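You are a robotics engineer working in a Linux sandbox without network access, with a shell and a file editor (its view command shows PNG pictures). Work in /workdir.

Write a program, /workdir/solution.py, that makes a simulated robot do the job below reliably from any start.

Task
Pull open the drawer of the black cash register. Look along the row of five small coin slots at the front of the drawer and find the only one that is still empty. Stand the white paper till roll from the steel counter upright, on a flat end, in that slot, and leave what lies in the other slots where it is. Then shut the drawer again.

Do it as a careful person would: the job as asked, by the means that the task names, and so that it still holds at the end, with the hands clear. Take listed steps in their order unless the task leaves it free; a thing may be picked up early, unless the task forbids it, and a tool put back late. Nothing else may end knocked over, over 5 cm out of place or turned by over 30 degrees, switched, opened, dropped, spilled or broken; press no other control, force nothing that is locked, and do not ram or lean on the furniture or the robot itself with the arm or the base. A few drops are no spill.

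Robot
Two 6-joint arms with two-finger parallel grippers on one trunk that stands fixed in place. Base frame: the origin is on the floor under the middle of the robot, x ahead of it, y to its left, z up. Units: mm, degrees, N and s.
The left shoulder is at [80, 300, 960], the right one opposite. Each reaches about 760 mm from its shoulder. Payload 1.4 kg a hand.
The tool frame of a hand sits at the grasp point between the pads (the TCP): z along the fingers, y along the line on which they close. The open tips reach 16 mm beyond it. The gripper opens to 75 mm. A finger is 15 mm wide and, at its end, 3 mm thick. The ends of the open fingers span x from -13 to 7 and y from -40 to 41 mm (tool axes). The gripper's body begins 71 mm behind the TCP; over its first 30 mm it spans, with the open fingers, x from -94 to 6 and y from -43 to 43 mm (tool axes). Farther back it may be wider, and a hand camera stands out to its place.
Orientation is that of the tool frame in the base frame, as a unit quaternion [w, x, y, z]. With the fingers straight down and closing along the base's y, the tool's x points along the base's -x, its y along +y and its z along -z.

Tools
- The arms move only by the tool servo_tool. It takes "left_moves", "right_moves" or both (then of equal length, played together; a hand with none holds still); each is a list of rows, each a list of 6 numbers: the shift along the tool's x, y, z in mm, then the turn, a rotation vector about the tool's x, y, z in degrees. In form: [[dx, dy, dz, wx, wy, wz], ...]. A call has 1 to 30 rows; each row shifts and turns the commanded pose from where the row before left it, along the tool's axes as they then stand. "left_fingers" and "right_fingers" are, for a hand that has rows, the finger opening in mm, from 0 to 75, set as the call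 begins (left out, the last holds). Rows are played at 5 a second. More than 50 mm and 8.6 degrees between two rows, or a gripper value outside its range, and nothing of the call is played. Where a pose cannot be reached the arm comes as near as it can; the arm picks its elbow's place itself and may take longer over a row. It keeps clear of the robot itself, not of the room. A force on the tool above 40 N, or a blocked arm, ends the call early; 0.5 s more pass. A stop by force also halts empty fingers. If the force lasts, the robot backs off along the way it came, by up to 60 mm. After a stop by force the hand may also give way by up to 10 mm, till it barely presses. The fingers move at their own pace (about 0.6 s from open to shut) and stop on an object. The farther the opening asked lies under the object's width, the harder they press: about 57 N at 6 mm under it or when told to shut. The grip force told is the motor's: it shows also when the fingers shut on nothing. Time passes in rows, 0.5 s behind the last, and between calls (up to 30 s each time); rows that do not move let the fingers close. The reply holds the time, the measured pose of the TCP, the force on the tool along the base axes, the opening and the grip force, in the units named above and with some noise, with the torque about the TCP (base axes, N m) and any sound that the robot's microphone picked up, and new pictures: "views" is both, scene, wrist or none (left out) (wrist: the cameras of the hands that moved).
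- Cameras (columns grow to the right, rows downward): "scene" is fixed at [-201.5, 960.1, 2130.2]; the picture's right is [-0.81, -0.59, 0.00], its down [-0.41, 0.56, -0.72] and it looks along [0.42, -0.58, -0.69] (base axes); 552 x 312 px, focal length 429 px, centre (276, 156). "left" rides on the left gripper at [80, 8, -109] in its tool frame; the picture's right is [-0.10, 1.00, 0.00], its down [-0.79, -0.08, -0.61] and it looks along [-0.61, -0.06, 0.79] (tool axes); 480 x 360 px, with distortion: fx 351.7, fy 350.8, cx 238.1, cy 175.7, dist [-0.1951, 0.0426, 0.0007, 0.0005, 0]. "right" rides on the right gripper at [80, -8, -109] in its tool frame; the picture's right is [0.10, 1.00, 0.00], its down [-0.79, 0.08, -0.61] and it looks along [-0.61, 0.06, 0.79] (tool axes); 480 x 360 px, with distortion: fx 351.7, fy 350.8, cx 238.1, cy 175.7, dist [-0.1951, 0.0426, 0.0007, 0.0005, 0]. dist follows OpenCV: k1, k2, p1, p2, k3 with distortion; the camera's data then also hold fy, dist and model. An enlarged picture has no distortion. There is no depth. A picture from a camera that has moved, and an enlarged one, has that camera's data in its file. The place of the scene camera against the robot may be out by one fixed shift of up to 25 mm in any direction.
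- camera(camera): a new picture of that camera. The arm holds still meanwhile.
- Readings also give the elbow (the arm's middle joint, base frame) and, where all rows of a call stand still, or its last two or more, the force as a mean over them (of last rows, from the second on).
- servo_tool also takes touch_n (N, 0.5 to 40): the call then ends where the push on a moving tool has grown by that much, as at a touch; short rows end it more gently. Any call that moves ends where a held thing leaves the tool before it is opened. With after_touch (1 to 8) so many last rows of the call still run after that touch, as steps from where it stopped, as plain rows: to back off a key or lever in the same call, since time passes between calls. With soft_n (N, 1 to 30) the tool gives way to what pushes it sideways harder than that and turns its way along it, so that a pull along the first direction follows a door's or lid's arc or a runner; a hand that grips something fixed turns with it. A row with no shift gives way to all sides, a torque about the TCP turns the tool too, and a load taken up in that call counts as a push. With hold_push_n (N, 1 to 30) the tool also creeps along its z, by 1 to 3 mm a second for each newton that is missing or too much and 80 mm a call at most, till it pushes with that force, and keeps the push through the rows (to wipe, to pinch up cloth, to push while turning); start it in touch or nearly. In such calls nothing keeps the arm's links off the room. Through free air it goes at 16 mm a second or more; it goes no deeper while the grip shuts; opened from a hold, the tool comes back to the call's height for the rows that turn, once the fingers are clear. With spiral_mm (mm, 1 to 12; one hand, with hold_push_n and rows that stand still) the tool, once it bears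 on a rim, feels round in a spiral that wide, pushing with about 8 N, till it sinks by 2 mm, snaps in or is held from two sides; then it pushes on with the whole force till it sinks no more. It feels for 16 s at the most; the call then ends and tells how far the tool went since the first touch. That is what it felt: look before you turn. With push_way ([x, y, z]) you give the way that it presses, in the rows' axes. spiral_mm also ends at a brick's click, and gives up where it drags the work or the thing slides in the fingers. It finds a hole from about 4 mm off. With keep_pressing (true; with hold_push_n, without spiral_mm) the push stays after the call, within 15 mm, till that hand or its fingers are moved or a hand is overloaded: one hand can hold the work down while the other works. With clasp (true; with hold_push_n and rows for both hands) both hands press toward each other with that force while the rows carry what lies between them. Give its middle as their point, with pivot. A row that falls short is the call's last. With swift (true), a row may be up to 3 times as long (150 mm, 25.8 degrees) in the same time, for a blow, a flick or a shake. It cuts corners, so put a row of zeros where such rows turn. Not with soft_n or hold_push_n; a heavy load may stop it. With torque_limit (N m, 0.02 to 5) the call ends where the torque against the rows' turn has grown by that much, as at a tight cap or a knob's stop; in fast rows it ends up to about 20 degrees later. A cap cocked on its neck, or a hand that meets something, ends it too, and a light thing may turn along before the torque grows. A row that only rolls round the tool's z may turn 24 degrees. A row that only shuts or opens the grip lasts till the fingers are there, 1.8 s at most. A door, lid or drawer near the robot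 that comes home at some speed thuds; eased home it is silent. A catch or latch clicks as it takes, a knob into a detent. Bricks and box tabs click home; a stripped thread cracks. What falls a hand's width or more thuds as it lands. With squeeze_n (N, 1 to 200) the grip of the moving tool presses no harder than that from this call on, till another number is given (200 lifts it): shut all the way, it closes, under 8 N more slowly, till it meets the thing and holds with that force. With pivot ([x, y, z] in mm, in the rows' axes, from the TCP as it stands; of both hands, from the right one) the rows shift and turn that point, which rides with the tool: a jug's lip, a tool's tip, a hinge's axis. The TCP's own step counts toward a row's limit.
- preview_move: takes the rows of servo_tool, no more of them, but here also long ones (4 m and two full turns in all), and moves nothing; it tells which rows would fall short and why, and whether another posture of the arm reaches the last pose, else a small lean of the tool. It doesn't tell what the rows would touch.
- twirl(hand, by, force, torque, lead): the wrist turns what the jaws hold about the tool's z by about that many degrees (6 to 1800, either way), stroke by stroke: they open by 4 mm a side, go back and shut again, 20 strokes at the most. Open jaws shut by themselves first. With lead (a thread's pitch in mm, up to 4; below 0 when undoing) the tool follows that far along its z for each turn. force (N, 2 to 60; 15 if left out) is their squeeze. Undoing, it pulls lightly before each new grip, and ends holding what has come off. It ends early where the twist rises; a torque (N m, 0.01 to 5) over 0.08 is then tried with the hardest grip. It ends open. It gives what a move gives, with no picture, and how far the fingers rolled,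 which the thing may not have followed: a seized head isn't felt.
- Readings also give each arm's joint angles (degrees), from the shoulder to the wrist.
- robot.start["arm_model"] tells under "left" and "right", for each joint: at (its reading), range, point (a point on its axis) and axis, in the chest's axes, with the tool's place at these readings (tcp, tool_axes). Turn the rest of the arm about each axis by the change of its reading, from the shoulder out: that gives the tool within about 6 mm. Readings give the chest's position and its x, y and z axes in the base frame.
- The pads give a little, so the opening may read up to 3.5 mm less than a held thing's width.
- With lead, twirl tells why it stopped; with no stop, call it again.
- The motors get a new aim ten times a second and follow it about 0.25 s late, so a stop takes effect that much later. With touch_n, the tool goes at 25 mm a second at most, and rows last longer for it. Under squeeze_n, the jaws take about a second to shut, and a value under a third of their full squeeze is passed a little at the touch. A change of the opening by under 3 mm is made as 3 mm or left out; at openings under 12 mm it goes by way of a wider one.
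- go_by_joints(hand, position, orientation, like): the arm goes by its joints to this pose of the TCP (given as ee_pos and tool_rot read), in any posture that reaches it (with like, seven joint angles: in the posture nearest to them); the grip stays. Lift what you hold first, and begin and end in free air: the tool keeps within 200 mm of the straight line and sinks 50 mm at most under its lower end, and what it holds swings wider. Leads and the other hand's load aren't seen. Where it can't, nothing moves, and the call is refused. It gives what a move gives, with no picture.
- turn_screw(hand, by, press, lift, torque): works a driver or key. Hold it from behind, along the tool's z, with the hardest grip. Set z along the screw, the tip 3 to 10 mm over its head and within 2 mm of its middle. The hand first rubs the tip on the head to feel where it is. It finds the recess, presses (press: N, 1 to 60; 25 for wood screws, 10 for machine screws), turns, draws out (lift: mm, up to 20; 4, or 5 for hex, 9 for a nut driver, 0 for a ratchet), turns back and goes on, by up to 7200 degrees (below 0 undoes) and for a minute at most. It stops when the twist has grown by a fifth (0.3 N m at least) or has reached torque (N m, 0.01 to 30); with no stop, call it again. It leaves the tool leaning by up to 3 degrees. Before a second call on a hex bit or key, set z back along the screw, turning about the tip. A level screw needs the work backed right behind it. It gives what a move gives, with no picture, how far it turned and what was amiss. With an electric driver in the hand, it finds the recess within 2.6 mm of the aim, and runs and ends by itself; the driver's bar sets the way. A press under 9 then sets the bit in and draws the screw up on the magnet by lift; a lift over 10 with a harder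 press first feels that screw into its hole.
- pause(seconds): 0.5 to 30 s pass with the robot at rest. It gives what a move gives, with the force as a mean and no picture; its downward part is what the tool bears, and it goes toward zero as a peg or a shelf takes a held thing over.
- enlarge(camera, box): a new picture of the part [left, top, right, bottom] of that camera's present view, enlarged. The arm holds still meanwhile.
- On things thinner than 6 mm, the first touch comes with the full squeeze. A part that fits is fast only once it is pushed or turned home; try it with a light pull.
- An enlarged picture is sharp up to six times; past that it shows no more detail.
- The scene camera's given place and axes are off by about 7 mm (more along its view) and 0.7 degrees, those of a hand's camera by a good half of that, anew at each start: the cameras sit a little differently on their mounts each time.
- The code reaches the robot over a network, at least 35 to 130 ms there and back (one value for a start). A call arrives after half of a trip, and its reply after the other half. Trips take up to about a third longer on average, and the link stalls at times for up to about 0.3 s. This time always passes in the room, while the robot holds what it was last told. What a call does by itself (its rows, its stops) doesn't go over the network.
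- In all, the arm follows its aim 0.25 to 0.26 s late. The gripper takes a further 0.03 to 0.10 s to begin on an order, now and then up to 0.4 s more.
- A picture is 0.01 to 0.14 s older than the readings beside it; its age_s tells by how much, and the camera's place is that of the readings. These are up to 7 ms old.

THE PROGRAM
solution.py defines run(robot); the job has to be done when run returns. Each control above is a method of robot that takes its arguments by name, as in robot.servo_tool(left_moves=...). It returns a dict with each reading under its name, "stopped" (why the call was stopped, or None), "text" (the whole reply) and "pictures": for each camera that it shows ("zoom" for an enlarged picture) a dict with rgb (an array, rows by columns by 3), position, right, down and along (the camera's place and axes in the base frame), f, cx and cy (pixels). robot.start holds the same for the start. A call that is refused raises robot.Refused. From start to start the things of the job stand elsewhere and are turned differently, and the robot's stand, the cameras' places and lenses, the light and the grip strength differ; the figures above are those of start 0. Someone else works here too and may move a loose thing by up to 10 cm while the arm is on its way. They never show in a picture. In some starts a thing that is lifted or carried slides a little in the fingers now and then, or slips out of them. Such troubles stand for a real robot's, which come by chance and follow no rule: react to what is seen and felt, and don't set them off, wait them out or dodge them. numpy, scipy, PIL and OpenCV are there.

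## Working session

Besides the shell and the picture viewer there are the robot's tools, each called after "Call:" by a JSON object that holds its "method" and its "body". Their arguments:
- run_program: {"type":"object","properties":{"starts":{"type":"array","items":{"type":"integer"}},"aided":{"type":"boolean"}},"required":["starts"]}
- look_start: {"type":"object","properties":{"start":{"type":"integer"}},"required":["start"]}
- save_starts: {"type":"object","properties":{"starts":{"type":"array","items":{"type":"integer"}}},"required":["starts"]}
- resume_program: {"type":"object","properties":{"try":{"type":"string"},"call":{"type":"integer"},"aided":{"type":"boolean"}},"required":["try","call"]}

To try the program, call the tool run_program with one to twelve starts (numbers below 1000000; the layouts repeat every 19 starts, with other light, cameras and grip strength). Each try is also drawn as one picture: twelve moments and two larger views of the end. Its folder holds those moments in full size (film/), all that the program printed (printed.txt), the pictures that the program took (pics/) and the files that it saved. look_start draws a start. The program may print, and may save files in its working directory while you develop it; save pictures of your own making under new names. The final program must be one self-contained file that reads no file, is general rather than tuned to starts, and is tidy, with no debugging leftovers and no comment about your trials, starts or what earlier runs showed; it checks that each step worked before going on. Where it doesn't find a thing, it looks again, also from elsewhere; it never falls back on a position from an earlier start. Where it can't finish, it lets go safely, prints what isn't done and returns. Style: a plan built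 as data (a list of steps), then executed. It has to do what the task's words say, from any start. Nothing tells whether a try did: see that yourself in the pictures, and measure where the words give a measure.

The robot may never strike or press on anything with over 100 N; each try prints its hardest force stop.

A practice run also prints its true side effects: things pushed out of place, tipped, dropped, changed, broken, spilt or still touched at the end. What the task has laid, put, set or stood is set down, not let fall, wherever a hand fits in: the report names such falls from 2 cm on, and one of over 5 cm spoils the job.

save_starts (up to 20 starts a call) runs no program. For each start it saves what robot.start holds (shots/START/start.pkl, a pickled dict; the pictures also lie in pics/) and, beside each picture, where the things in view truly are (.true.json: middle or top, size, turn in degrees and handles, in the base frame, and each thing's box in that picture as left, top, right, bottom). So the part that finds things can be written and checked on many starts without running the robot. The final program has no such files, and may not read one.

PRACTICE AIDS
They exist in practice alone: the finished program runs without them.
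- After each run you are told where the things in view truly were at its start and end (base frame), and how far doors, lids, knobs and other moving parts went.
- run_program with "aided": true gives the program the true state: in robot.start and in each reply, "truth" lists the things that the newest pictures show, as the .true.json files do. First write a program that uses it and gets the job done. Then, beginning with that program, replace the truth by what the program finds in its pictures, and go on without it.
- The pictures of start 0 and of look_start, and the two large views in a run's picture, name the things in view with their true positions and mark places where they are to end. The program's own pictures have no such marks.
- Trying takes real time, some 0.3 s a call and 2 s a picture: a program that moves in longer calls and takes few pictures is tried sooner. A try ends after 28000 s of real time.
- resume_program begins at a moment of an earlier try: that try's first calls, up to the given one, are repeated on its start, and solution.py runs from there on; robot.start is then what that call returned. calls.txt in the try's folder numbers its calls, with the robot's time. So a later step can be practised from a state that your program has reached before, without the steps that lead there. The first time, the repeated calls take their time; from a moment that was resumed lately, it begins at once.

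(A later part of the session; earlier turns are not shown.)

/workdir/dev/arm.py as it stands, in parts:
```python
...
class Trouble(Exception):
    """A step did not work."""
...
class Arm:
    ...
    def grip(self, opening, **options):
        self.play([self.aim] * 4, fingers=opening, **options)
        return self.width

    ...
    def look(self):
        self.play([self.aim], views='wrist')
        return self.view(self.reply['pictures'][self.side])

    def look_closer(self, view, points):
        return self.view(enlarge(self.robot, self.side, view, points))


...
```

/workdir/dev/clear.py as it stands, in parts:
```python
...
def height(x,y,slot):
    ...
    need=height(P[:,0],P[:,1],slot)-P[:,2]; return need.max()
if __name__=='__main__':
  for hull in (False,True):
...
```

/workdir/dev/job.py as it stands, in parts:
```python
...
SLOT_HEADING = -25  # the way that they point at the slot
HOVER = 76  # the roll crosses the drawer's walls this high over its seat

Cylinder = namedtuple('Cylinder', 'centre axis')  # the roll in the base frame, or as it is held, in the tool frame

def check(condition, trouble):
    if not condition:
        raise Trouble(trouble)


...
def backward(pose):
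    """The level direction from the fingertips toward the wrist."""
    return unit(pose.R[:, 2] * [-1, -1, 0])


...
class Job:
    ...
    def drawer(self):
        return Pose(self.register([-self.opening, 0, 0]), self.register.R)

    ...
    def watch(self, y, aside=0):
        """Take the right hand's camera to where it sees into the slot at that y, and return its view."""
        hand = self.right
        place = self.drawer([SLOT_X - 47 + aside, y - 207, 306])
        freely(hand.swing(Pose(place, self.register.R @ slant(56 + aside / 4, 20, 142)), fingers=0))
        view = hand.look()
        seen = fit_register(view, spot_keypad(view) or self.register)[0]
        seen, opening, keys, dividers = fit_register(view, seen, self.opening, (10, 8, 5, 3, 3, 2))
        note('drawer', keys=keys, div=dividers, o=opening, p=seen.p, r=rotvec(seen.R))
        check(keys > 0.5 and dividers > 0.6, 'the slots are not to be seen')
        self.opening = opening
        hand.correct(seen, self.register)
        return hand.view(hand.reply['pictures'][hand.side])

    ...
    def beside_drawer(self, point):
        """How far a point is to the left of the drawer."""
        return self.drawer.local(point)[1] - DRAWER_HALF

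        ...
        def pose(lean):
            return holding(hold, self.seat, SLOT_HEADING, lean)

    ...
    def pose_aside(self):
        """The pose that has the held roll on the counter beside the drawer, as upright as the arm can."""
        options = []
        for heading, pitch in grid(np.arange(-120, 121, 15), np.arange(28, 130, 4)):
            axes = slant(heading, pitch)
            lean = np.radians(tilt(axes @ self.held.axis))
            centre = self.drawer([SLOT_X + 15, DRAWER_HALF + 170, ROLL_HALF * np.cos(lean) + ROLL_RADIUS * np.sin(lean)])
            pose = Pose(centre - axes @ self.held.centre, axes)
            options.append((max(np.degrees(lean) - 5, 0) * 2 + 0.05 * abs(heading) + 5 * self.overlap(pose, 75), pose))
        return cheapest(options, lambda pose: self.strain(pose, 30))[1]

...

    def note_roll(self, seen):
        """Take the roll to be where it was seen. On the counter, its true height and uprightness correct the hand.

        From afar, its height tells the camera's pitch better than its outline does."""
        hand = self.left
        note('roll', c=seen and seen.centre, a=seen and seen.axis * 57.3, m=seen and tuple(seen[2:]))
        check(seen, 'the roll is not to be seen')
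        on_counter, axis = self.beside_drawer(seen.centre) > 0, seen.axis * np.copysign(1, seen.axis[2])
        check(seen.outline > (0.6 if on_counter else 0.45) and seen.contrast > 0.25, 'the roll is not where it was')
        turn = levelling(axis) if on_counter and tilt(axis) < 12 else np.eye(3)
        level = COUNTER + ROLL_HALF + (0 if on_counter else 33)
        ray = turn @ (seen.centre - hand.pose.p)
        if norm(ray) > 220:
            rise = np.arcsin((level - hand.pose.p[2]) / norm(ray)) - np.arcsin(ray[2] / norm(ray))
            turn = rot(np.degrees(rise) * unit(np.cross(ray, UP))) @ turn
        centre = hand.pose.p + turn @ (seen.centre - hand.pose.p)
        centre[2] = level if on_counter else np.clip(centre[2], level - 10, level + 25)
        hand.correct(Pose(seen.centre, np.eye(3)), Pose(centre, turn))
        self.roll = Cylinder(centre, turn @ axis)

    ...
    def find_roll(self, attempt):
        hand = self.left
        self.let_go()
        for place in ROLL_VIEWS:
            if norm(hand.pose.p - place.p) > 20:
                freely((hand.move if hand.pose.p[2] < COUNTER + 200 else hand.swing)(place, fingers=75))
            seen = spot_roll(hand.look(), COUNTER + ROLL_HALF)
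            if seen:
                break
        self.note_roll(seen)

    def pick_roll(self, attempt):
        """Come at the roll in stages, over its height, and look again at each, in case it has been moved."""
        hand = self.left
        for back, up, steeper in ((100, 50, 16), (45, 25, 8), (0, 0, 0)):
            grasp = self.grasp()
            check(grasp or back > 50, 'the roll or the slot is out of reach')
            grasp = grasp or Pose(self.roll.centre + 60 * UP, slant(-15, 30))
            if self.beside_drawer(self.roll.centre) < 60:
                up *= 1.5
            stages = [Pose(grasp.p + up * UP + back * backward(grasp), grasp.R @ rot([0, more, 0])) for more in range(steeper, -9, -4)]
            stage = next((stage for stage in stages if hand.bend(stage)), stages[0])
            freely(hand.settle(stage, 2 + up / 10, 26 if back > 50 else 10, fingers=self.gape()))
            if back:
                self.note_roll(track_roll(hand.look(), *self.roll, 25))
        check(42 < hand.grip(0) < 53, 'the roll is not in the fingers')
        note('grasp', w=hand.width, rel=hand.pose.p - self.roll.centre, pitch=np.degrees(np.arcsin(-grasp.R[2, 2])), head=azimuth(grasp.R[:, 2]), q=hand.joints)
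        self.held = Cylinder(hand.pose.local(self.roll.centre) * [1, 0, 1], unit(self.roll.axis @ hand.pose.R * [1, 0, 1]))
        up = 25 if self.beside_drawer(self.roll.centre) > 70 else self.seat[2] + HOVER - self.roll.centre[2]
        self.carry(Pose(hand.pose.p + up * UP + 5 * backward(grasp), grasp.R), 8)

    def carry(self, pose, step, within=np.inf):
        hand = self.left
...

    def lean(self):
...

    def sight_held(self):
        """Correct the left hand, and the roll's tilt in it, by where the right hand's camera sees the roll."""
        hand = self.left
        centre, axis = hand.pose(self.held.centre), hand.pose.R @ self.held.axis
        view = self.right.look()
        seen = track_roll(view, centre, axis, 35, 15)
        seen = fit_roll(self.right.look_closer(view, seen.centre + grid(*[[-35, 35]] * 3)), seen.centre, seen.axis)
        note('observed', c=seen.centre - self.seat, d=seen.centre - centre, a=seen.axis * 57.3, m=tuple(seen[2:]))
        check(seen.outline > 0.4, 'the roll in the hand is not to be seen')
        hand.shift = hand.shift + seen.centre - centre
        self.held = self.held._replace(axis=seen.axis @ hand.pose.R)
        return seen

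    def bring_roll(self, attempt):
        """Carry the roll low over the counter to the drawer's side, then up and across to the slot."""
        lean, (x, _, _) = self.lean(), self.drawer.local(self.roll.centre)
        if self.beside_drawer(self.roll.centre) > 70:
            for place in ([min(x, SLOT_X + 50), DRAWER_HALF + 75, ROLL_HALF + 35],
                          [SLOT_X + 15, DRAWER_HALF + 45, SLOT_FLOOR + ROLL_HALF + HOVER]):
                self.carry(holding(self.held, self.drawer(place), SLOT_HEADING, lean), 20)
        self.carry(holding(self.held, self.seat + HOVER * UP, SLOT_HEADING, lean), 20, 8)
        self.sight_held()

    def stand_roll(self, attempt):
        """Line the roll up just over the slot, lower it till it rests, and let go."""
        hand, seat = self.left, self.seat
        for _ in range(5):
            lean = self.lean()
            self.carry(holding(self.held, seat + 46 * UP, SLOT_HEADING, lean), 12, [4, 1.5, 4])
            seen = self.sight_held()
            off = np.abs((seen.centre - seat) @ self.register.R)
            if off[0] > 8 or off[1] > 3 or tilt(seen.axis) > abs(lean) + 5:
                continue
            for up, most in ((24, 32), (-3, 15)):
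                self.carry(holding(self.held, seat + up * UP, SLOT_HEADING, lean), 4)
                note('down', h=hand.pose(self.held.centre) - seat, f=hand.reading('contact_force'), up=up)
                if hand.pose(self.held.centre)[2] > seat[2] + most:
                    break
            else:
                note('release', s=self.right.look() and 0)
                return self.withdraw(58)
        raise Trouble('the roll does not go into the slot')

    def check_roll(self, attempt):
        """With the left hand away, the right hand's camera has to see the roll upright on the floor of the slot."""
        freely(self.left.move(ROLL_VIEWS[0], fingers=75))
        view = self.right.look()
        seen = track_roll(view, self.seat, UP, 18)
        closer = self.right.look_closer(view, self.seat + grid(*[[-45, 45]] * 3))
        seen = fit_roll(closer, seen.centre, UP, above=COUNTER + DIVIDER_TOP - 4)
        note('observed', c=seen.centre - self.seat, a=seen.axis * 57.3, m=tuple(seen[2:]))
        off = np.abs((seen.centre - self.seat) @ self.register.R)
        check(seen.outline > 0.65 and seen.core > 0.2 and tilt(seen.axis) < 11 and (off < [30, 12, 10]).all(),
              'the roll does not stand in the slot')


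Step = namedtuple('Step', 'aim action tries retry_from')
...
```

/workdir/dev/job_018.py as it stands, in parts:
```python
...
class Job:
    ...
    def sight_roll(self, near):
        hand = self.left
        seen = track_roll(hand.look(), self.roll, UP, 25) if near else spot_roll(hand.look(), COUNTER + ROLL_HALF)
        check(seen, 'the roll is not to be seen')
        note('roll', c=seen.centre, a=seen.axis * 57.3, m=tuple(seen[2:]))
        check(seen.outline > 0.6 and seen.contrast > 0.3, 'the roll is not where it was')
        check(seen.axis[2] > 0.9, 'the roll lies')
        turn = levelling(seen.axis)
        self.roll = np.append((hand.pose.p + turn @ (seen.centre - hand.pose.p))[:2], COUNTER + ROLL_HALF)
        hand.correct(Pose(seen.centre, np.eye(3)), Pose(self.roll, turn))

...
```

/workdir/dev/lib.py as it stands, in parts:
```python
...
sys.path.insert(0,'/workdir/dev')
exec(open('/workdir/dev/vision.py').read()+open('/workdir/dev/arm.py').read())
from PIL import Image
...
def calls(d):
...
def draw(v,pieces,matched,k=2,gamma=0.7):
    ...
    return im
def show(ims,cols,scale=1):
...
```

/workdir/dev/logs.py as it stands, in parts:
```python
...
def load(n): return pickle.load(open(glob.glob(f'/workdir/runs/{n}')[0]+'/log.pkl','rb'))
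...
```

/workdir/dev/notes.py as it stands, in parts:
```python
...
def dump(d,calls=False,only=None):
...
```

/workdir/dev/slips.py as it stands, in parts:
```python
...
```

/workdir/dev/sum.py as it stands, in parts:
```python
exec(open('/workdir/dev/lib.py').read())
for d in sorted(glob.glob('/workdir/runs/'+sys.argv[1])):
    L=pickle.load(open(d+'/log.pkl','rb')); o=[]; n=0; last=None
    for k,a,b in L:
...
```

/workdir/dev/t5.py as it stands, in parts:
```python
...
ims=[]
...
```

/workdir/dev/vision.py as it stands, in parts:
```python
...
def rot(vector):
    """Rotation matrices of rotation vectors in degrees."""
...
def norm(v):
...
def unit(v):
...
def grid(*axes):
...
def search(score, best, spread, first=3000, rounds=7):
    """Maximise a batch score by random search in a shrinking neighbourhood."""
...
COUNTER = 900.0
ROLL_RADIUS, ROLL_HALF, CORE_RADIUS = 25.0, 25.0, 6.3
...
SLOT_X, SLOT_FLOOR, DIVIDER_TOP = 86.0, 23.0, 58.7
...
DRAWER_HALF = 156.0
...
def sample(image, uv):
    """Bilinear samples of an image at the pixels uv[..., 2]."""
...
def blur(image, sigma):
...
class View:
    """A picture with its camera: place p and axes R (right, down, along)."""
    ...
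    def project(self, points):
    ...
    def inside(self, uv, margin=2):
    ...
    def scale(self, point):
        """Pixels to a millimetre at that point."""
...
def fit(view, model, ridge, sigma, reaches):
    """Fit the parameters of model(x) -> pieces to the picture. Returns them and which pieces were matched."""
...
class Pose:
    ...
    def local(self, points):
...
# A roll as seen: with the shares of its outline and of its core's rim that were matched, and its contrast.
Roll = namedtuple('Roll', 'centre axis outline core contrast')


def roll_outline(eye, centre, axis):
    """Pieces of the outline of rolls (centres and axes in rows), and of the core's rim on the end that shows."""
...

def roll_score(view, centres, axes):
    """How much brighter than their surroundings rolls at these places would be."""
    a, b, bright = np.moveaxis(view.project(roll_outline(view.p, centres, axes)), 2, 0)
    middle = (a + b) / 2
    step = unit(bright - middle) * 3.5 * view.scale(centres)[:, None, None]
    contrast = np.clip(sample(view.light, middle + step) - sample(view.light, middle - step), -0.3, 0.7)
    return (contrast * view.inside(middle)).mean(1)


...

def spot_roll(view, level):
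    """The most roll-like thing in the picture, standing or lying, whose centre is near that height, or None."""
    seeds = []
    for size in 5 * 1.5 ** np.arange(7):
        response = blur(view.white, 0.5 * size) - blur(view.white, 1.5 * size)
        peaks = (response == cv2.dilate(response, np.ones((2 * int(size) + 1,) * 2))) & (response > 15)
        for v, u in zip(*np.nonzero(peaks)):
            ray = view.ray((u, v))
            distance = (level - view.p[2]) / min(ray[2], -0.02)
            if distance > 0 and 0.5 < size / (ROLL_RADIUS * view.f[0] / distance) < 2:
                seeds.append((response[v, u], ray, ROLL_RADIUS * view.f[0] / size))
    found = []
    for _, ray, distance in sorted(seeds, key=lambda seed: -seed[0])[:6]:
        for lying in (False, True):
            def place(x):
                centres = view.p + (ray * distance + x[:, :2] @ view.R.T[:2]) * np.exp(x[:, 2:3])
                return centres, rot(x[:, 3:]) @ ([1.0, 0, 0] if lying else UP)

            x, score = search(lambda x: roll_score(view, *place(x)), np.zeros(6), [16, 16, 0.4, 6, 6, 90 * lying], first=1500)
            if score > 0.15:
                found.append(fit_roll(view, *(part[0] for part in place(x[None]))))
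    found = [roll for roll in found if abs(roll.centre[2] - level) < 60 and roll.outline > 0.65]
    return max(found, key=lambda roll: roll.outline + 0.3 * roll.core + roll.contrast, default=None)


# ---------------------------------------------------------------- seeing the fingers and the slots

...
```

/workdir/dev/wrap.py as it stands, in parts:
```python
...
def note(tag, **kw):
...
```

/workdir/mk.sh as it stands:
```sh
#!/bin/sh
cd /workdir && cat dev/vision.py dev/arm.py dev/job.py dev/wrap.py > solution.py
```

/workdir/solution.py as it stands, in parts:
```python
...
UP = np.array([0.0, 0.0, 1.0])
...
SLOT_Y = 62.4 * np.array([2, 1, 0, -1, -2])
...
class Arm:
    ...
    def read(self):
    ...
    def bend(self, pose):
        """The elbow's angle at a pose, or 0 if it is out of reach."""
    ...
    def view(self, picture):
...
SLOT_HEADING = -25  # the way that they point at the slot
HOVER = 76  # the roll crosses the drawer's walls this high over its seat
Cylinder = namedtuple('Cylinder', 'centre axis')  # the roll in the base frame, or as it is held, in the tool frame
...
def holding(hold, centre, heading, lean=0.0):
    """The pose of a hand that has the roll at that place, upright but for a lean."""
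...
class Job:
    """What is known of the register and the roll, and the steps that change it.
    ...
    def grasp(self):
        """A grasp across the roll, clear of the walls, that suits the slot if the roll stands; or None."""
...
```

```bash
cd /workdir && python3 dev/slips.py '01[5-9]*' '02*' '03*' 2>&1 | cut -c1-200; python3 - <<'EOF'
import pickle,numpy as np
L=pickle.load(open('/workdir/tmp/layouts.pkl','rb'))
for s,l in L.items():
    h=np.array(l['handle']); r=np.array(l['roll']); print(s,h[:2],r[:2],'drawer frame',(r-h)[:2]+[288,0])
EOF
```

```text
018_start8 30 dt 2.0 moved [-3.4  0.4 24.5] way 25 at [571.2 171.8 978.9] w 0.0 rows 4 stopped in row 4 ( -> ([565.0, 176.0, 925.0], 0) []
021_start103 31 dt 2.6 moved [-8.5  4.5 18.7] way 21 at [563.9 174.8 974.8] w 0.0 rows 7 stopped in row 7 ( -> ([561.0, 173.0, 925.0], 0) []
022_start117 32 dt 4.6 moved [-83.9  -3.2  94.4] way 128 at [ 590.5  126.3 1025. ] w 0.0 rows 9 stopped in row 7 ( -> ([619.0, 119.0, 925.0], 0) []
022_start117 48 dt 7.4 moved [-114.8 -146.9  106.5] way 275 at [ 512.9  -24.9 1037.1] w 0.0 rows 15 stopped in row 10  -> ([514.0, -26.0, 969.0], 54) []
022_start132 31 dt 2.2 moved [-6.3  1.1 24.2] way 25 at [602.3 195.7 968.4] w 0.0 rows 7 stopped in row 7 ( -> ([595.0, 195.0, 925.0], 0) []
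024_start103 321 dt 5.9 moved [-48.4  87.   35.4] way 116 at [571.5 244.1 990.8] w 0.0 rows 8 stopped in row 8 ( -> ([575.0, 242.0, 925.0], 0) []
024_start104 63 dt 2.4 moved [-4.7  0.6 24.7] way 25 at [621.8 215.1 963.3] w 33.8 rows 7 stopped in row 7 ( -> ([615.0, 213.0, 925.0], 0) []
024_start104 134 dt 7.7 moved [ 1.2  1.6 41.4] way 222 at [638.6 215.8 972.7] w 0.0 rows 8 stopped in row 8 ( -> ([639.0, 226.0, 925.0], 0) []
024_start104 205 dt 5.5 moved [-46.6  88.7  33.7] way 115 at [604.6 309.5 974.3] w 0.0 rows 8 stopped in row 7 ( -> ([621.0, 272.0, 925.0], 0) []
024_start104 270 dt 5.9 moved [-50.6  88.4  30.5] way 125 at [575.7 362.3 962.3] w 28.1 rows 8 stopped in row 8 ( -> ([579.0, 355.0, 925.0], 0) []
024_start104 289 dt 5.4 moved [-44.7  85.6  33.6] way 122 at [537.7 443.3 973.9] w 0.0 rows 8 stopped in row 7 ( -> ([547.0, 409.0, 925.0], 0) []
024_start104 327 dt 4.8 moved [-38.8  69.   32. ] way 101 at [518.1 478.7 972.8] w 34.3 rows 8 stopped in row 5 ( -> ([540.0, 429.0, 925.0], 0) []
024_start106 17 dt 5.8 moved [-49.6  90.4  33. ] way 121 at [511.7 315.5 971.8] w 0.0 rows 8 stopped in row 8 ( -> ([516.0, 308.0, 925.0], 0) []
024_start106 136 dt 5.4 moved [-47.9  90.6  33.7] way 121 at [494.9 401.8 963.9] w 0.0 rows 8 stopped in row 8 ( -> ([505.0, 382.0, 925.0], 0) []
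024_start106 204 dt 2.1 moved [-5.9 -3.4 25.4] way 26 at [512.5 384.9 963.5] w 0.0 rows 7 stopped in row 6 ( -> ([510.0, 382.0, 925.0], 0) []
024_start106 244 dt 3.1 moved [-7.1  0.5 27.7] way 29 at [510.  379.8 966.5] w 18.0 rows 7 stopped in row 7 ( -> ([505.0, 379.0, 925.0], 0) []
024_start117 146 dt 17.5 moved [-4.3 -1.8 47.4] way 472 at [673.9 125.7 978.4] w 0.0 rows 14 stopped in row 12  -> ([712.0, 107.0, 925.0], 0) []
024_start132 71 dt 6.3 moved [-47.3  87.4  33.4] way 122 at [561.  286.5 972.3] w 31.0 rows 8 stopped in row 8 ( -> ([568.0, 277.0, 925.0], 0) []
024_start132 161 dt 2.2 moved [-4.3  0.8 27.6] way 28 at [588.7 281.4 969.3] w 38.4 rows 7 stopped in row 7 ( -> ([587.0, 282.0, 925.0], 0) []
025_start100 159 dt 2.1 moved [-6.4 -0.2 24.1] way 25 at [544.1 279.9 976.9] w 0.0 rows 7 stopped in row 6 ( -> ([541.0, 280.0, 925.0], 0) []
025_start100 221 dt 5.3 moved [ 43.1 -76.4  38.4] way 113 at [597.4 205.1 990. ] w 0.0 rows 8 stopped in row 7 ( -> ([582.0, 234.0, 925.0], 0) []
025_start100 362 dt 4.8 moved [ 43.6 -75.1  39.3] way 113 at [595.9 205.  990.6] w 0.0 rows 8 stopped in row 7 ( -> ([576.0, 238.0, 925.0], 0) []
025_start104 45 dt 6.4 moved [ 50.4 -79.4  37.4] way 125 at [598.6 200.1 967.9] w 0.0 rows 8 stopped in row 8 ( -> ([597.0, 201.0, 925.0], 0) []
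025_start104 179 dt 5.4 moved [ 45.6 -82.7  40.2] way 123 at [596.9 200.1 972.1] w 0.0 rows 8 stopped in row 8 ( -> ([595.0, 203.0, 925.0], 0) []
025_start104 360 dt 5.4 moved [ 49.4 -82.3  36.8] way 127 at [600.6 197.7 974.9] w 0.0 rows 8 stopped in row 8 ( -> ([601.0, 201.0, 925.0], 0) []
025_start104 425 dt 1.8 moved [-6.1  0.4 26.2] way 27 at [547.5 282.2 966.6] w 0.0 rows 7 stopped in row 7 ( -> ([544.0, 282.0, 925.0], 0) []
025_start111 17 dt 5.2 moved [-37.3 -50.3  34.3] way 79 at [605.3 209.5 979.2] w 0.0 rows 7 stopped in row 5 ( -> ([619.0, 239.0, 925.0], 0) []
025_start114 227 dt 5.7 moved [ 53.8 -77.   38. ] way 127 at [601.6 200.  991.3] w 0.0 rows 9 stopped in row 8 ( -> ([585.0, 224.0, 925.0], 0) []
025_start114 287 dt 2.1 moved [-7.3 -0.1 22.4] way 24 at [549.1 277.7 973.3] w 36.5 rows 7  -> ([550.0, 279.0, 925.0], 0) []
025_start114 302 dt 5.8 moved [ 50.8 -73.6  40.3] way 121 at [599.  201.4 985. ] w 0.0 rows 8 stopped in row 8 ( -> ([601.0, 208.0, 925.0], 0) []
025_start114 432 dt 5.2 moved [ 52.2 -81.7  40.5] way 124 at [597.7 199.8 984.6] w 0.0 rows 8 stopped in row 8 ( -> ([591.0, 220.0, 925.0], 0) []
025_start116 48 dt 5.3 moved [ 41.6 -74.5  38.8] way 110 at [593.3 210.9 973.8] w 0.0 rows 8 stopped in row 6 ( -> ([575.0, 237.0, 925.0], 0) []
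033_start7 99 dt 4.2 moved [  3.  -76.9  36. ] way 103 at [521.5 149.3 968.4] w 0.0 rows 8 stopped in row 6 ( -> ([506.0, 173.0, 925.0], 0) []
033_start7 144 dt 1.8 moved [-4.7  0.9 27.4] way 28 at [518.9 232.8 960.7] w 0.2 rows 7 stopped in row 7 ( -> ([514.0, 231.0, 925.0], 0) []
033_start8 125 dt 2.1 moved [-4.9  2.1 28. ] way 29 at [491.9 172.8 979.3] w 0.0 rows 7 stopped in row 6 ( -> ([133.0, 252.0, 23.0], 90) ['heard: thud, thud']
0 [706. -50.] [551. 361.] drawer frame [133. 411.]
1 [ 656. -100.] [611. 147.] drawer frame [243. 247.]
2 [ 706. -100.] [518. 290.] drawer frame [100. 390.]
3 [ 706. -150.] [666. 126.] drawer frame [248. 276.]
4 [756. -50.] [642. 190.] drawer frame [174. 240.]
5 [ 656. -100.] [526. 261.] drawer frame [158. 361.]
6 [ 706. -100.] [601. 195.] drawer frame [183. 295.]
7 [ 706. -100.] [622. 305.] drawer frame [204. 405.]
8 [ 706. -150.] [572. 174.] drawer frame [154. 324.]
9 [ 706. -100.] [616. 215.] drawer frame [198. 315.]
10 [656. -50.] [556. 355.] drawer frame [188. 405.]
11 [ 706. -100.] [554. 225.] drawer frame [136. 325.]
12 [656. -50.] [467. 249.] drawer frame [ 99. 299.]
13 [ 656. -150.] [478. 211.] drawer frame [110. 361.]
14 [ 706. -100.] [569. 320.] drawer frame [151. 420.]
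15 [ 706. -100.] [631. 282.] drawer frame [213. 382.]
16 [ 706. -100.] [640. 258.] drawer frame [222. 358.]
17 [ 756. -100.] [569. 252.] drawer frame [101. 352.]
18 [ 706. -100.] [605. 196.] drawer frame [187. 296.]
```

```bash
cd /workdir && cp dev/job.py dev/job_033.py && cp solution.py dev/sol_033.py && cat > dev/replay.py <<'EOF'
# replay logged replies through a given solution; collect the inputs of sight_held
import sys,pickle,glob,copy,io,contextlib
from multiprocessing import Pool
src=open(sys.argv[1]).read()
def go(d):
    G={'__name__':'sol'}; exec(src,G)
    L=pickle.load(open(d+'/log.pkl','rb')); C=[(k,a,b) for k,a,b in L if k!='note']
    class Refused(Exception): pass
    class R:
        start=C[0][2]; n=0
        def __getattr__(s,name):
            def call(**kw):
                R.n+=1; assert C[R.n][0]==name,(d,R.n,name); return C[R.n][2]
            return call
    R.Refused=Refused
    out=[]; old=G['Job'].sight_held
    def spy(self):
        h=self.left; rec=dict(d=d,n=R.n,pose=(h.pose.p,h.pose.R),held=tuple(self.held),w=h.width,seat=self.seat,view=self.right.view(C[R.n+1][2]['pictures']['right']).__dict__,
           zoom=self.right.view(C[R.n+2][2]['pictures']['zoom']).__dict__,truth=C[R.n+2][2].get('truth'),drawer=self.drawer.p)
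        out.append(rec); return old(self)
    G['Job'].sight_held=spy
    try:
        with contextlib.redirect_stdout(io.StringIO()): G['_run'](R())
    except Exception as e: print(d,'replay broke',repr(e)[:100])
    return out
ds=sorted(glob.glob('/workdir/runs/'+sys.argv[2]))
with Pool(4) as p: O=sum(p.map(go,ds),[])
pickle.dump(O,open(sys.argv[3],'wb')); print(len(O))
EOF
nproc; time python3 dev/replay.py dev/sol_033.py '033*' tmp/held33.pkl
```

```text
2
87
real	2m10.350s
user	3m56.423s
sys	0m3.096s
```

```bash
cd /workdir && python3 - <<'EOF'
import re
s=open('dev/vision.py').read()
old=s[s.index("def roll_score("):s.index("def spot_roll(")]
new='''def roll_score(view, centres, axes, shown=PIECES):
    """How much brighter than their surroundings rolls at these places would be."""
    a, b, bright = np.moveaxis(view.project(roll_outline(view.p, centres, axes)[:, shown]), 2, 0)
    middle = (a + b) / 2
    step = unit(bright - middle) * 3.5 * view.scale(centres)[:, None, None]
    contrast = np.clip(sample(view.light, middle + step) - sample(view.light, middle - step), -0.3, 0.7)
    return (contrast * view.inside(middle)).mean(1)


def fit_roll(view, centre, axis, shown=PIECES):
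    """Refine a roll's centre and axis on those pieces of its outline that show."""
    def place(x):
        return (centre + x[:3])[None], (rot(x[3:]) @ axis)[None]

    x, matched = fit(view, lambda x: roll_outline(view.p, *place(x))[0, shown], np.zeros(len(shown), bool),
                     np.array([25, 25, 25, 8, 8, 8.0]), (5, 3, 2, 1.5))
    return Roll(place(x)[0][0], place(x)[1][0], matched[shown < 32].mean(), matched[shown >= 32].sum() / 8,
                roll_score(view, *place(x), shown)[0])


def track_roll(view, centre, axis, reach, shown=PIECES):
    """The roll within that reach of where it is expected."""
    x, _ = search(lambda x: roll_score(view, centre + x[:, :3], rot(x[:, 3:]) @ axis, shown), np.zeros(6), [reach] * 3 + [6] * 3)
    return fit_roll(view, centre + x[:3], rot(x[3:]) @ axis, shown)


def pieces_above(view, centre, axis, height):
    return PIECES[roll_outline(view.p, centre[None], axis[None])[0, :, 0, 2] > height]


def pieces_past_finger(view, centre, axis, tool):
    """The pieces of a held roll's outline that the nearer finger doesn't hide."""
    finger = tool(HOLDING_FINGER * [1, np.sign(tool.local(view.p)[1]), 1])
    hull, margin = cv2.convexHull(np.float32(view.project(finger))), 2 * view.scale(centre)
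    middles = view.project(roll_outline(view.p, centre[None], axis[None])[0, :, :2].mean(1))
    return PIECES[[cv2.pointPolygonTest(hull, middle.tolist(), True) < -margin for middle in middles]]


'''
s=s.replace(old,new)
s=s.replace('''Roll = namedtuple('Roll', 'centre axis outline core contrast')
''','''Roll = namedtuple('Roll', 'centre axis outline core contrast')
PIECES = np.arange(40)  # 32 of the outline, then 8 of the core's rim
HOLDING_FINGER = np.array([[7, 24, 16], [-9, 24, 16], [-9, 27, 16], [7, 27, 16], [7, 45, -46], [7, 24, -71], [-75, 24, -71], [-75, 43, -71]])
''')
open('dev/vision.py','w').write(s)
EOF
cat > dev/h2.py <<'EOF'
exec(open('/workdir/dev/lib.py').read())
def mkv(d): v=View.__new__(View); v.__dict__.update(d); return v
O=pickle.load(open('/workdir/tmp/held33.pkl','rb')); ims=[]; E=[]
for i,o in enumerate(O):
    pose=Pose(*o['pose']); c=pose(o['held'][0]); a=pose.R@o['held'][1]; v=mkv(o['view']); z=mkv(o['zoom'])
    T=[t for t in o['truth'] if 'roll' in t['name']]; D=[t for t in o['truth'] if 'drawer' in t['name']]
    if not T or not D: continue
    T=T[0]; off=np.array(D[0]['centre'])-[169,0,36]-o['drawer']
    if T['tilt']>20: continue
    shown=pieces_past_finger(v,c,a,pose)
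    s=track_roll(v,c,a,35,shown); s=fit_roll(z,s.centre,s.axis,shown)
    e=s.centre+off-T['centre']; E.append([*e,np.degrees(np.arccos(s.axis[2]))-T['tilt'],s.outline,s.contrast,len(shown)])
    if abs(E[-1][3])>3 or norm(e)>5 or s.outline<0.8: print(o['d'][-8:],o['n'],e,s.axis*57.3,T['tilt'],'%.2f %.2f'%(s.outline,s.contrast),len(shown))
    if i%11==0 and len(ims)<8:
        P=roll_outline(z.p,s.centre[None],s.axis[None])[0]; ims.append(draw(z,P,np.isin(PIECES,shown),1))
E=np.array(E); np.set_printoptions(precision=2); print(len(E),E.mean(0),E.std(0),E.min(0),E.max(0),sep='\n'); show(ims,4,0.8)
EOF
python3 dev/h2.py
```

```text
3_start7 37 [-1.7 -3.7  3.2] [-1.  -1.6 57.3] 2 1.00 0.69 19
55
[ 0.43 -0.5  -0.26 -0.1   0.97  0.68 20.71]
[1.05 0.81 1.01 0.86 0.04 0.02 0.73]
[-1.66 -3.68 -2.36 -1.8   0.82  0.59 19.  ]
[ 4.92  1.25  3.16  2.01  1.    0.7  22.  ]
```

View /workdir/tmp/a.png

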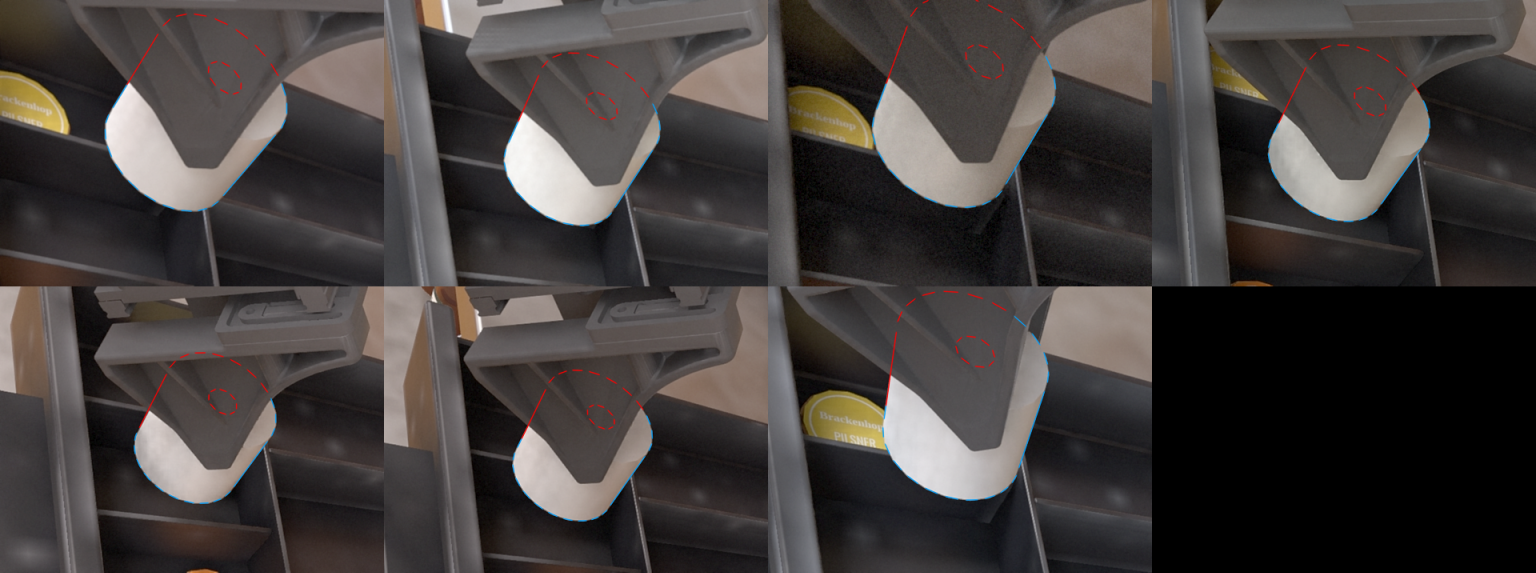

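```bash
cd /workdir && cat > dev/h3.py <<'EOF'
exec(open('/workdir/dev/lib.py').read())
def mkv(d): v=View.__new__(View); v.__dict__.update(d); return v
O=pickle.load(open('/workdir/tmp/held33.pkl','rb')); rng=np.random.default_rng(1)
for piv in (-20,-10,10,20):
  E=[]
  for i,o in enumerate(O[::2]):
    pose=Pose(*o['pose']); v=mkv(o['view']); z=mkv(o['zoom'])
    T=[t for t in o['truth'] if 'roll' in t['name']]; D=[t for t in o['truth'] if 'drawer' in t['name']]
    if not T or not D or T[0]['tilt']>20: continue
    T=T[0]; off=np.array(D[0]['centre'])-[169,0,36]-o['drawer']
    pose.p+=rng.uniform(-12,12,3)
    c=pose(rot([0,piv,0])@o['held'][0]); a=pose.R@rot([0,piv,0])@o['held'][1]
    shown=pieces_past_finger(v,c,a,pose)
    s=track_roll(v,c,a,35,shown); s=fit_roll(z,s.centre,s.axis,shown)
    e=s.centre+off-T['centre']; E.append([*e,np.degrees(np.arccos(s.axis[2]))-T['tilt'],s.outline,s.contrast,len(shown)])
    if abs(E[-1][3])>4 or norm(e)>6 or s.outline<0.7: print(piv,o['d'][-8:],o['n'],e,s.axis*57.3,T['tilt'],'%.2f %.2f'%(s.outline,s.contrast),len(shown))
  E=np.array(E); np.set_printoptions(precision=2); print(piv,len(E),E.mean(0),E.std(0),E.min(0)[4:])
EOF
python3 dev/h3.py
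```

```text
-20 28 [ 0.31 -0.58 -0.31 -0.13  0.97  0.67 20.93] [0.87 0.6  0.75 1.05 0.04 0.03 0.65] [ 0.82  0.59 20.  ]
-10 28 [ 0.35 -0.52 -0.41 -0.12  0.98  0.68 20.89] [0.91 0.64 0.78 1.   0.04 0.02 0.56] [ 0.86  0.62 20.  ]
10 28 [ 0.45 -0.35 -0.62 -0.08  0.94  0.66 19.96] [0.86 0.78 0.89 1.02 0.04 0.03 1.35] [ 0.86  0.59 16.  ]
20 28 [ 0.55 -0.2  -0.8  -0.08  0.92  0.65 18.25] [0.92 0.89 1.11 0.92 0.04 0.03 1.79] [ 0.81  0.56 15.  ]
```

```bash
cd /workdir && ./mk.sh && cat > dev/plan2.py <<'EOF'
import sys,pickle,time
exec(open('/workdir/solution.py').read())
class R: start=pickle.load(open('/workdir/shots/0/start.pkl','rb'))
job=Job(R); L=pickle.load(open('/workdir/tmp/layouts.pkl','rb'))
for s,l in L.items():
    job.register=Pose([*l['handle'][:2],900],np.eye(3)); job.opening=288; job.slot=SLOT_Y[1]
    job.roll=Cylinder(np.array(l['roll'],float),UP); g=job.grasp(); job.held=Cylinder(g.local(job.roll.centre),UP@g.R)
    o=[]
    for y,z in ((231,60),(200,124),(85,124)):
        o.append([int(job.left.bend(holding(job.held,job.drawer([x,y,z]),SLOT_HEADING))) for x in (170,155,140,120)])
    print(s,l['handle'][:2],'pitch %.0f'%np.degrees(np.arcsin(-g.R[2,2])),o,int(job.left.bend(holding(job.held,job.seat+HOVER*UP,SLOT_HEADING))))
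EOF
python3 dev/plan2.py
```

```text
0 [706.0, -50.0] pitch 44 [[77, 82, 87, 93], [57, 64, 69, 76], [29, 42, 50, 59]] 65
1 [656.0, -100.0] pitch 44 [[89, 93, 97, 102], [71, 75, 80, 85], [44, 51, 57, 64]] 67
2 [706.0, -100.0] pitch 44 [[73, 78, 83, 89], [50, 57, 63, 71], [0, 0, 29, 44]] 51
3 [706.0, -150.0] pitch 36 [[81, 86, 90, 96], [61, 67, 72, 78], [0, 26, 39, 50]] 54
4 [756.0, -50.0] pitch 40 [[64, 71, 77, 84], [40, 50, 58, 66], [0, 0, 32, 47]] 56
5 [656.0, -100.0] pitch 44 [[89, 93, 97, 102], [71, 75, 80, 85], [44, 51, 57, 64]] 67
6 [706.0, -100.0] pitch 44 [[73, 78, 83, 89], [50, 57, 63, 71], [0, 0, 29, 44]] 51
7 [706.0, -100.0] pitch 44 [[73, 78, 83, 89], [50, 57, 63, 71], [0, 0, 29, 44]] 51
8 [706.0, -150.0] pitch 36 [[81, 86, 90, 96], [61, 67, 72, 78], [0, 26, 39, 50]] 54
9 [706.0, -100.0] pitch 44 [[73, 78, 83, 89], [50, 57, 63, 71], [0, 0, 29, 44]] 51
10 [656.0, -50.0] pitch 44 [[93, 97, 101, 106], [76, 81, 85, 90], [59, 65, 70, 75]] 79
11 [706.0, -100.0] pitch 44 [[73, 78, 83, 89], [50, 57, 63, 71], [0, 0, 29, 44]] 51
12 [656.0, -50.0] pitch 44 [[93, 97, 101, 106], [76, 81, 85, 90], [59, 65, 70, 75]] 79
13 [656.0, -150.0] pitch 44 [[84, 88, 92, 97], [62, 68, 72, 78], [0, 26, 37, 48]] 50
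14 [706.0, -100.0] pitch 44 [[73, 78, 83, 89], [50, 57, 63, 71], [0, 0, 29, 44]] 51
15 [706.0, -100.0] pitch 44 [[73, 78, 83, 89], [50, 57, 63, 71], [0, 0, 29, 44]] 51
16 [706.0, -100.0] pitch 44 [[73, 78, 83, 89], [50, 57, 63, 71], [0, 0, 29, 44]] 51
17 [756.0, -100.0] pitch 36 [[68, 74, 80, 86], [46, 54, 61, 69], [0, 0, 26, 43]] 52
18 [706.0, -100.0] pitch 44 [[73, 78, 83, 89], [50, 57, 63, 71], [0, 0, 29, 44]] 51
```

```bash
cd /workdir && python3 - <<'EOF'
s=open('dev/job.py').read()
def rep(a,b):
    global s
    assert s.count(a)==1,a
    s=s.replace(a,b)
rep("HOVER = 76  # the roll crosses the drawer's walls this high over its seat\n",
    "HOVER = 76  # the roll crosses the drawer's walls this high over its seat\nLANE = 165  # the slots come out to the counter's edge, so the roll is carried this far behind the handle\n")
rep("centre = self.drawer([SLOT_X + 15, DRAWER_HALF + 170,","centre = self.drawer([LANE, DRAWER_HALF + 170,")
rep("""            stage = next((stage for stage in stages if hand.bend(stage)), stages[0])
""","""            stage = next((stage for stage in stages if hand.bend(stage)), None)
            check(stage, 'the roll is out of reach')
""")
rep("""        self.carry(Pose(hand.pose.p + up * UP + 5 * backward(grasp), grasp.R), 8)
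""","""        inward = np.clip(LANE - self.drawer.local(self.roll.centre)[0], -8, 8) * self.register.R[:, 0]
        self.carry(Pose(hand.pose.p + up * UP + inward * (up == 25), grasp.R), 8)
""")
rep("""        seen = track_roll(view, centre, axis, 35, 15)
        seen = fit_roll(self.right.look_closer(view, seen.centre + grid(*[[-35, 35]] * 3)), seen.centre, seen.axis)
""","""        shown = pieces_past_finger(view, centre, axis, hand.pose)
        seen = track_roll(view, centre, axis, 35, shown)
        seen = fit_roll(self.right.look_closer(view, seen.centre + grid(*[[-35, 35]] * 3)), seen.centre, seen.axis, shown)
""")
rep("check(seen.outline > 0.4, 'the roll in the hand","check(seen.outline > 0.6, 'the roll in the hand")
rep("""        lean, (x, _, _) = self.lean(), self.drawer.local(self.roll.centre)
        if self.beside_drawer(self.roll.centre) > 70:
            for place in ([min(x, SLOT_X + 50), DRAWER_HALF + 75, ROLL_HALF + 35],
                          [SLOT_X + 15, DRAWER_HALF + 45, SLOT_FLOOR + ROLL_HALF + HOVER]):
""","""        lean = self.lean()
        if self.beside_drawer(self.roll.centre) > 70:
            for place in ([LANE, DRAWER_HALF + 75, ROLL_HALF + 35], [LANE - 15, DRAWER_HALF + 45, SLOT_FLOOR + ROLL_HALF + HOVER]):
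""")
rep("seen = fit_roll(closer, seen.centre, UP, above=COUNTER + DIVIDER_TOP - 4)","seen = fit_roll(closer, seen.centre, UP, pieces_above(closer, seen.centre, UP, COUNTER + DIVIDER_TOP - 4))")
open('dev/job.py','w').write(s)
EOF
cat > dev/rs.py <<'EOF'
exec(open('/workdir/dev/lib.py').read())
A=[];B=[]
for p in ('02[0-9]*','03*'):
  for d in sorted(glob.glob('/workdir/runs/'+p)):
    try: L=pickle.load(open(d+'/log.pkl','rb'))
    except Exception: continue
    z=0
    for k,a,b in L:
        if k=='servo_tool': z=b['left_ee_pos'][2]
        if k=='note' and a=='roll' and b.get('m') and len(b['m'])==3 and b['c'][0]<900: (A if z>1100 else B).append(b['m'])
np.set_printoptions(precision=2)
for X in (A,B): print(len(X),np.percentile(X,[0,1,5,50],axis=0))
EOF
python3 dev/rs.py; cat dev/diag3.py
```

```text
294 [[0.66 0.   0.46]
 [0.77 0.97 0.5 ]
 [0.94 1.   0.52]
 [1.   1.   0.59]]
574 [[0.59 0.   0.35]
 [0.62 0.   0.41]
 [0.75 0.5  0.43]
 [0.91 1.   0.53]]

def _probe(self, attempt):
    hand, seat = self.left, self.seat
    for heading in (-20, -35, -50, -65, -80):
        for dx in (-5, 5):
            at = seat + [dx, 0, 0]
            if not hand.bend(holding(self.held, at + 47 * UP, heading)): continue
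            for _ in range(4):
                self.carry(holding(self.held, at + 47 * UP, heading), 12, [3, 1.5, 4])
                seen = self.sight_held()
                if (np.abs(seen.centre - at)[:2] < [3, 2]).all(): break
            gap = self.overlap(holding(self.held, at, heading), 50)
            self.carry(holding(self.held, at + 24 * UP, heading), 4)
            self.carry(holding(self.held, at + min(gap - 6, -2) * UP, heading), 4)
            self.right.look()
            t = [t for t in self.right.reply['truth'] if 'roll' in t['name']][0]
            print('probe', heading, dx, 'gap %.0f' % gap, 'h', hand.pose(self.held.centre) - at, 'true', t['centre'] - at, t['tilt'], 'hold', self.held.centre @ hand.pose.R.T, 'pitch %.0f' % np.degrees(np.arcsin(-hand.pose.R[2, 2])), hand.reading('contact_force'))
            hand.relax(); self.carry(holding(self.held, at + 47 * UP, heading), 6)
def _drop(self, attempt):
    if not getattr(self, 'dropped', 0):
        self.dropped = 1
        self.left.nudge(45 * UP); self.left.grip(60)
        raise Trouble('dropped on purpose')
PLAN = PLAN[:7] + [Step('drop', _drop, 2, Job.find_roll), PLAN[7], Step('probe', _probe, 2, Job.check_roll)] + PLAN[8:]
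```

```bash
cd /workdir && python3 - <<'EOF'
s=open('dev/vision.py').read()
old=s[s.index("def spot_roll("):s.index("# ---------------------------------------------------------------- seeing the fingers")]
new='''def spot_rolls(view, level):
    """The roll-like things nearby in the picture, standing, tilted or lying, whose centres are about at that height."""
    seeds = []
    for size in 7.5 * 1.5 ** np.arange(6):
        response = blur(view.white, 0.5 * size) - blur(view.white, 1.5 * size)
        peaks = (response == cv2.dilate(response, np.ones((2 * int(size) + 1,) * 2))) & (response > 15)
        for v, u in zip(*np.nonzero(peaks)):
            ray = view.ray((u, v))
            distance = (level - view.p[2]) / min(ray[2], -0.02)
            if 0 < distance < 850 and 0.5 < size / (ROLL_RADIUS * view.f[0] / distance) < 2:
                seeds.append((response[v, u], ray, distance))
    found = []
    for _, ray, distance in sorted(seeds, key=lambda seed: -seed[0])[:4]:
        for axis, turns in ((UP, [6, 6, 0]), (UP, [55, 55, 0]), ([1.0, 0, 0], [0, 15, 90])):
            def place(x):
                return view.p + (ray * distance + x[:, :2] @ view.R.T[:2]) * np.exp(x[:, 2:3]), rot(x[:, 3:]) @ axis

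            x, score = search(lambda x: roll_score(view, *place(x)), np.zeros(6), [16, 16, 0.25, *turns])
            if score > 0.2:
                found.append(fit_roll(view, *(part[0] for part in place(x[None]))))
    return [roll for roll in found if abs(roll.centre[2] - level) < 75]


'''
s=s.replace(old,new)
open('dev/vision.py','w').write(s)
s=open('dev/job.py').read()
def rep(a,b):
    global s
    assert s.count(a)==1,a
    s=s.replace(a,b)
rep("""            seen = spot_roll(hand.look(), COUNTER + ROLL_HALF)
            if seen:
                break
        self.note_roll(seen)
""","""            found = [roll for roll in spot_rolls(hand.look(), COUNTER + ROLL_HALF + 15) if self.credible(roll)]
            if found:
                return self.note_roll(max(found, key=lambda roll: roll.outline + 0.3 * roll.core + roll.contrast))
        raise Trouble('the roll is not to be seen')
""")
rep("""        check(seen, 'the roll is not to be seen')
        on_counter, axis""","""        check(self.credible(seen), 'the roll is not where it was')
        on_counter, axis""")
rep("""        check(seen.outline > (0.6 if on_counter else 0.45) and seen.contrast > 0.25, 'the roll is not where it was')
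""","")
rep("""    def note_roll(self, seen):""","""    def credible(self, seen):
        \"\"\"Whether that is the roll: clear to see on the counter, or partly hidden by the walls of the drawer.\"\"\"
        if self.beside_drawer(seen.centre) > 0:
            return seen.outline > 0.55 and seen.contrast > 0.33 and seen.outline + seen.contrast > 1
        return 30 < self.drawer.local(seen.centre)[0] < self.opening and seen.outline > 0.45 and seen.contrast > 0.3

    def note_roll(self, seen):""")
rep("note('roll', c=seen and seen.centre, a=seen and seen.axis * 57.3, m=seen and tuple(seen[2:]))","note('roll', c=seen.centre, a=seen.axis * 57.3, m=tuple(seen[2:]))")
open('dev/job.py','w').write(s)
EOF
cat > dev/drop1.py <<'EOF'

_X = {551: 0, 611: 1, 518: 2, 666: 3, 642: 4, 526: 5, 601: 6, 622: 7, 572: 8, 616: 9, 556: 10, 554: 11, 467: 12, 478: 13, 569: 14, 631: 15, 640: 16, 605: 18}
_Y = [201, 178, 165, 152, 140, 122, 106, 93, 80, 62, 170, 130]
def _drop(self, attempt):
    if not getattr(self, 'dropped', 0):
        k = _X[int([t for t in self.robot.start['truth'] if 'roll' in t['name']][0]['centre'][0])]
        y = _Y[k % 12]; x = np.interp(y, [62, 201], [88, 150])
        for place in ([LANE, DRAWER_HALF + 75, ROLL_HALF + 35], [LANE - 15, DRAWER_HALF + 45, 124]):
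            self.carry(holding(self.held, self.drawer(place), SLOT_HEADING, 0), 20)
        self.carry(holding(self.held, self.drawer([x, y, 124]), SLOT_HEADING, 0), 20, 4)
        self.dropped = 1
        self.left.grip(60); self.left.grip(0); self.right.look()
        t = [t for t in self.right.reply['truth'] if 'roll' in t['name']]
        raise Trouble(f'dropped on purpose at {x:.0f} {y} -> {t and (self.drawer.local(np.array(t[0]["centre"])), t[0]["tilt"])}')
PLAN = PLAN[:7] + [Step('drop', _drop, 5, Job.find_roll)] + PLAN[7:]
EOF
cat > dev/ts.py <<'EOF'
exec(open('/workdir/dev/lib.py').read())
for d in sorted(glob.glob('/workdir/runs/033*')):
    C=calls(d[14:]); k=0
    for n,c in enumerate(C):
        if 'left' in c.get('pictures',{}) and n and c['left_ee_pos'][2]>1100 and (k<1 or d.endswith('t8')):
            k+=1; t=time.time(); F=spot_rolls(View(c['pictures']['left']),940); T=[t['centre'] for t in c['truth'] if 'roll' in t['name']]
            F.sort(key=lambda r:-(r.outline+.3*r.core+r.contrast))
            print(d[-8:],n,T,'%.1fs'%(time.time()-t),[(str(r.centre),int(np.degrees(np.arccos(abs(r.axis[2])))),'%.2f %.2f %.2f'%r[2:]) for r in F[:1]+[r for r in F if norm(r.centre-F[0].centre)>60][:1]])
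EOF
python3 dev/ts.py
```

```text
3_start0 23 [[551.0, 361.0, 925.0]] 3.3s [('[558.2 363.7 934.2]', 2, '1.00 1.00 0.59')]
3_start1 23 [[611.0, 147.0, 925.0]] 2.9s [('[602.  133.5 909.9]', 0, '1.00 1.00 0.57')]
_start10 23 [[556.0, 355.0, 925.0]] 3.2s [('[570.8 344.8 937.5]', 4, '0.97 1.00 0.60')]
_start11 23 [[554.0, 225.0, 925.0]] 3.2s [('[540.2 224.9 908.5]', 2, '1.00 1.00 0.58')]
3_start2 28 [[518.0, 290.0, 925.0]] 3.2s [('[522.2 290.7 928.8]', 0, '0.97 1.00 0.62')]
3_start3 23 [[666.0, 126.0, 925.0]] 3.1s [('[642.2 111.9 878.9]', 3, '1.00 1.00 0.57')]
3_start4 23 [[642.0, 190.0, 925.0]] 2.9s [('[645.3 181.3 923.4]', 1, '1.00 1.00 0.57')]
3_start5 27 [[526.0, 261.0, 925.0]] 3.1s [('[531.6 253.2 925.5]', 1, '1.00 1.00 0.61')]
3_start6 23 [[601.0, 195.0, 925.0]] 2.8s [('[611.1 196.9 928.5]', 1, '1.00 1.00 0.57'), ('[556.3 216.7 971.3]', 66, '0.53 0.00 0.45')]
3_start7 23 [[622.0, 305.0, 925.0]] 3.0s [('[607.2 311.2 893.8]', 2, '0.97 1.00 0.55')]
3_start8 23 [[572.0, 174.0, 925.0]] 3.0s [('[581.1 166.6 943.8]', 4, '1.00 1.00 0.59')]
3_start8 57 [[499.0, 182.0, 925.0]] 3.2s [('[507.4 173.2 942.2]', 4, '1.00 1.00 0.69')]
3_start8 86 [[519.0, 186.0, 925.0]] 3.0s [('[527.6 178.6 942.2]', 3, '1.00 1.00 0.64')]
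3_start8 118 [[499.0, 174.0, 925.0]] 3.0s [('[507.  165.7 942.7]', 4, '1.00 1.00 0.68')]
3_start8 131 [[133.0, 252.0, 23.0]] 2.8s [('[309.2 218.1 998.5]', 40, '0.28 0.38 0.23'), ('[410.1 223.6 900.3]', 13, '0.31 0.38 0.16')]
3_start8 133 [[133.0, 252.0, 23.0]] 3.0s [('[356.5 379.3 973.1]', 36, '0.47 0.25 0.48'), ('[444.8 155.3 872. ]', 88, '0.47 1.00 0.21')]
3_start8 136 [[133.0, 252.0, 23.0]] 3.0s [('[296.8 193.2 912. ]', 84, '0.34 0.25 0.32'), ('[290.3 271.5 927.8]', 86, '0.31 0.12 0.30')]
3_start8 146 [[133.0, 252.0, 23.0]] 2.8s [('[374.5 205.9 979.1]', 7, '0.22 1.00 0.21'), ('[496.1  65.4 960.7]', 61, '0.31 0.00 0.42')]
3_start8 148 [[133.0, 252.0, 23.0]] 3.2s [('[313.4 290.4 941.7]', 31, '0.41 0.25 0.43'), ('[320.6 320.8 998.2]', 79, '0.44 0.38 0.29')]
3_start8 151 [[133.0, 252.0, 23.0]] 2.8s [('[ 243.3  208.5 1015. ]', 31, '0.44 0.00 0.45'), ('[261.3 258.1 980.8]', 25, '0.31 0.25 0.43')]
3_start8 161 [[133.0, 252.0, 23.0]] 2.7s [('[447.4 109.4 995.5]', 63, '0.44 0.00 0.43'), ('[455.  349.1 915.6]', 46, '0.38 0.00 0.41')]
3_start8 162 [[133.0, 252.0, 23.0]] 2.5s [('[457.6  99.4 988. ]', 63, '0.44 0.00 0.43'), ('[404.5 175.8 902.6]', 4, '0.41 0.50 0.20')]
3_start8 163 [[133.0, 252.0, 23.0]] 2.8s [('[445.  111.9 995.7]', 59, '0.44 0.00 0.31'), ('[370.6 204.  979.6]', 7, '0.16 0.75 0.19')]
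3_start8 165 [[133.0, 252.0, 23.0]] 3.5s [('[320.4 317.5 995. ]', 88, '0.31 0.50 0.24'), ('[412.8 243.5 876.7]', 10, '0.31 0.38 0.21')]
3_start8 168 [[133.0, 252.0, 23.0]] 3.4s [('[267.8 243.  970.1]', 76, '0.47 0.25 0.30'), ('[292.5 284.  906.6]', 22, '0.38 0.25 0.32')]
3_start9 25 [[616.0, 215.0, 925.0]] 3.2s [('[605.5 216.7 909.4]', 1, '1.00 1.00 0.58'), ('[548.2 233.  955.5]', 59, '0.81 0.00 0.50')]
```

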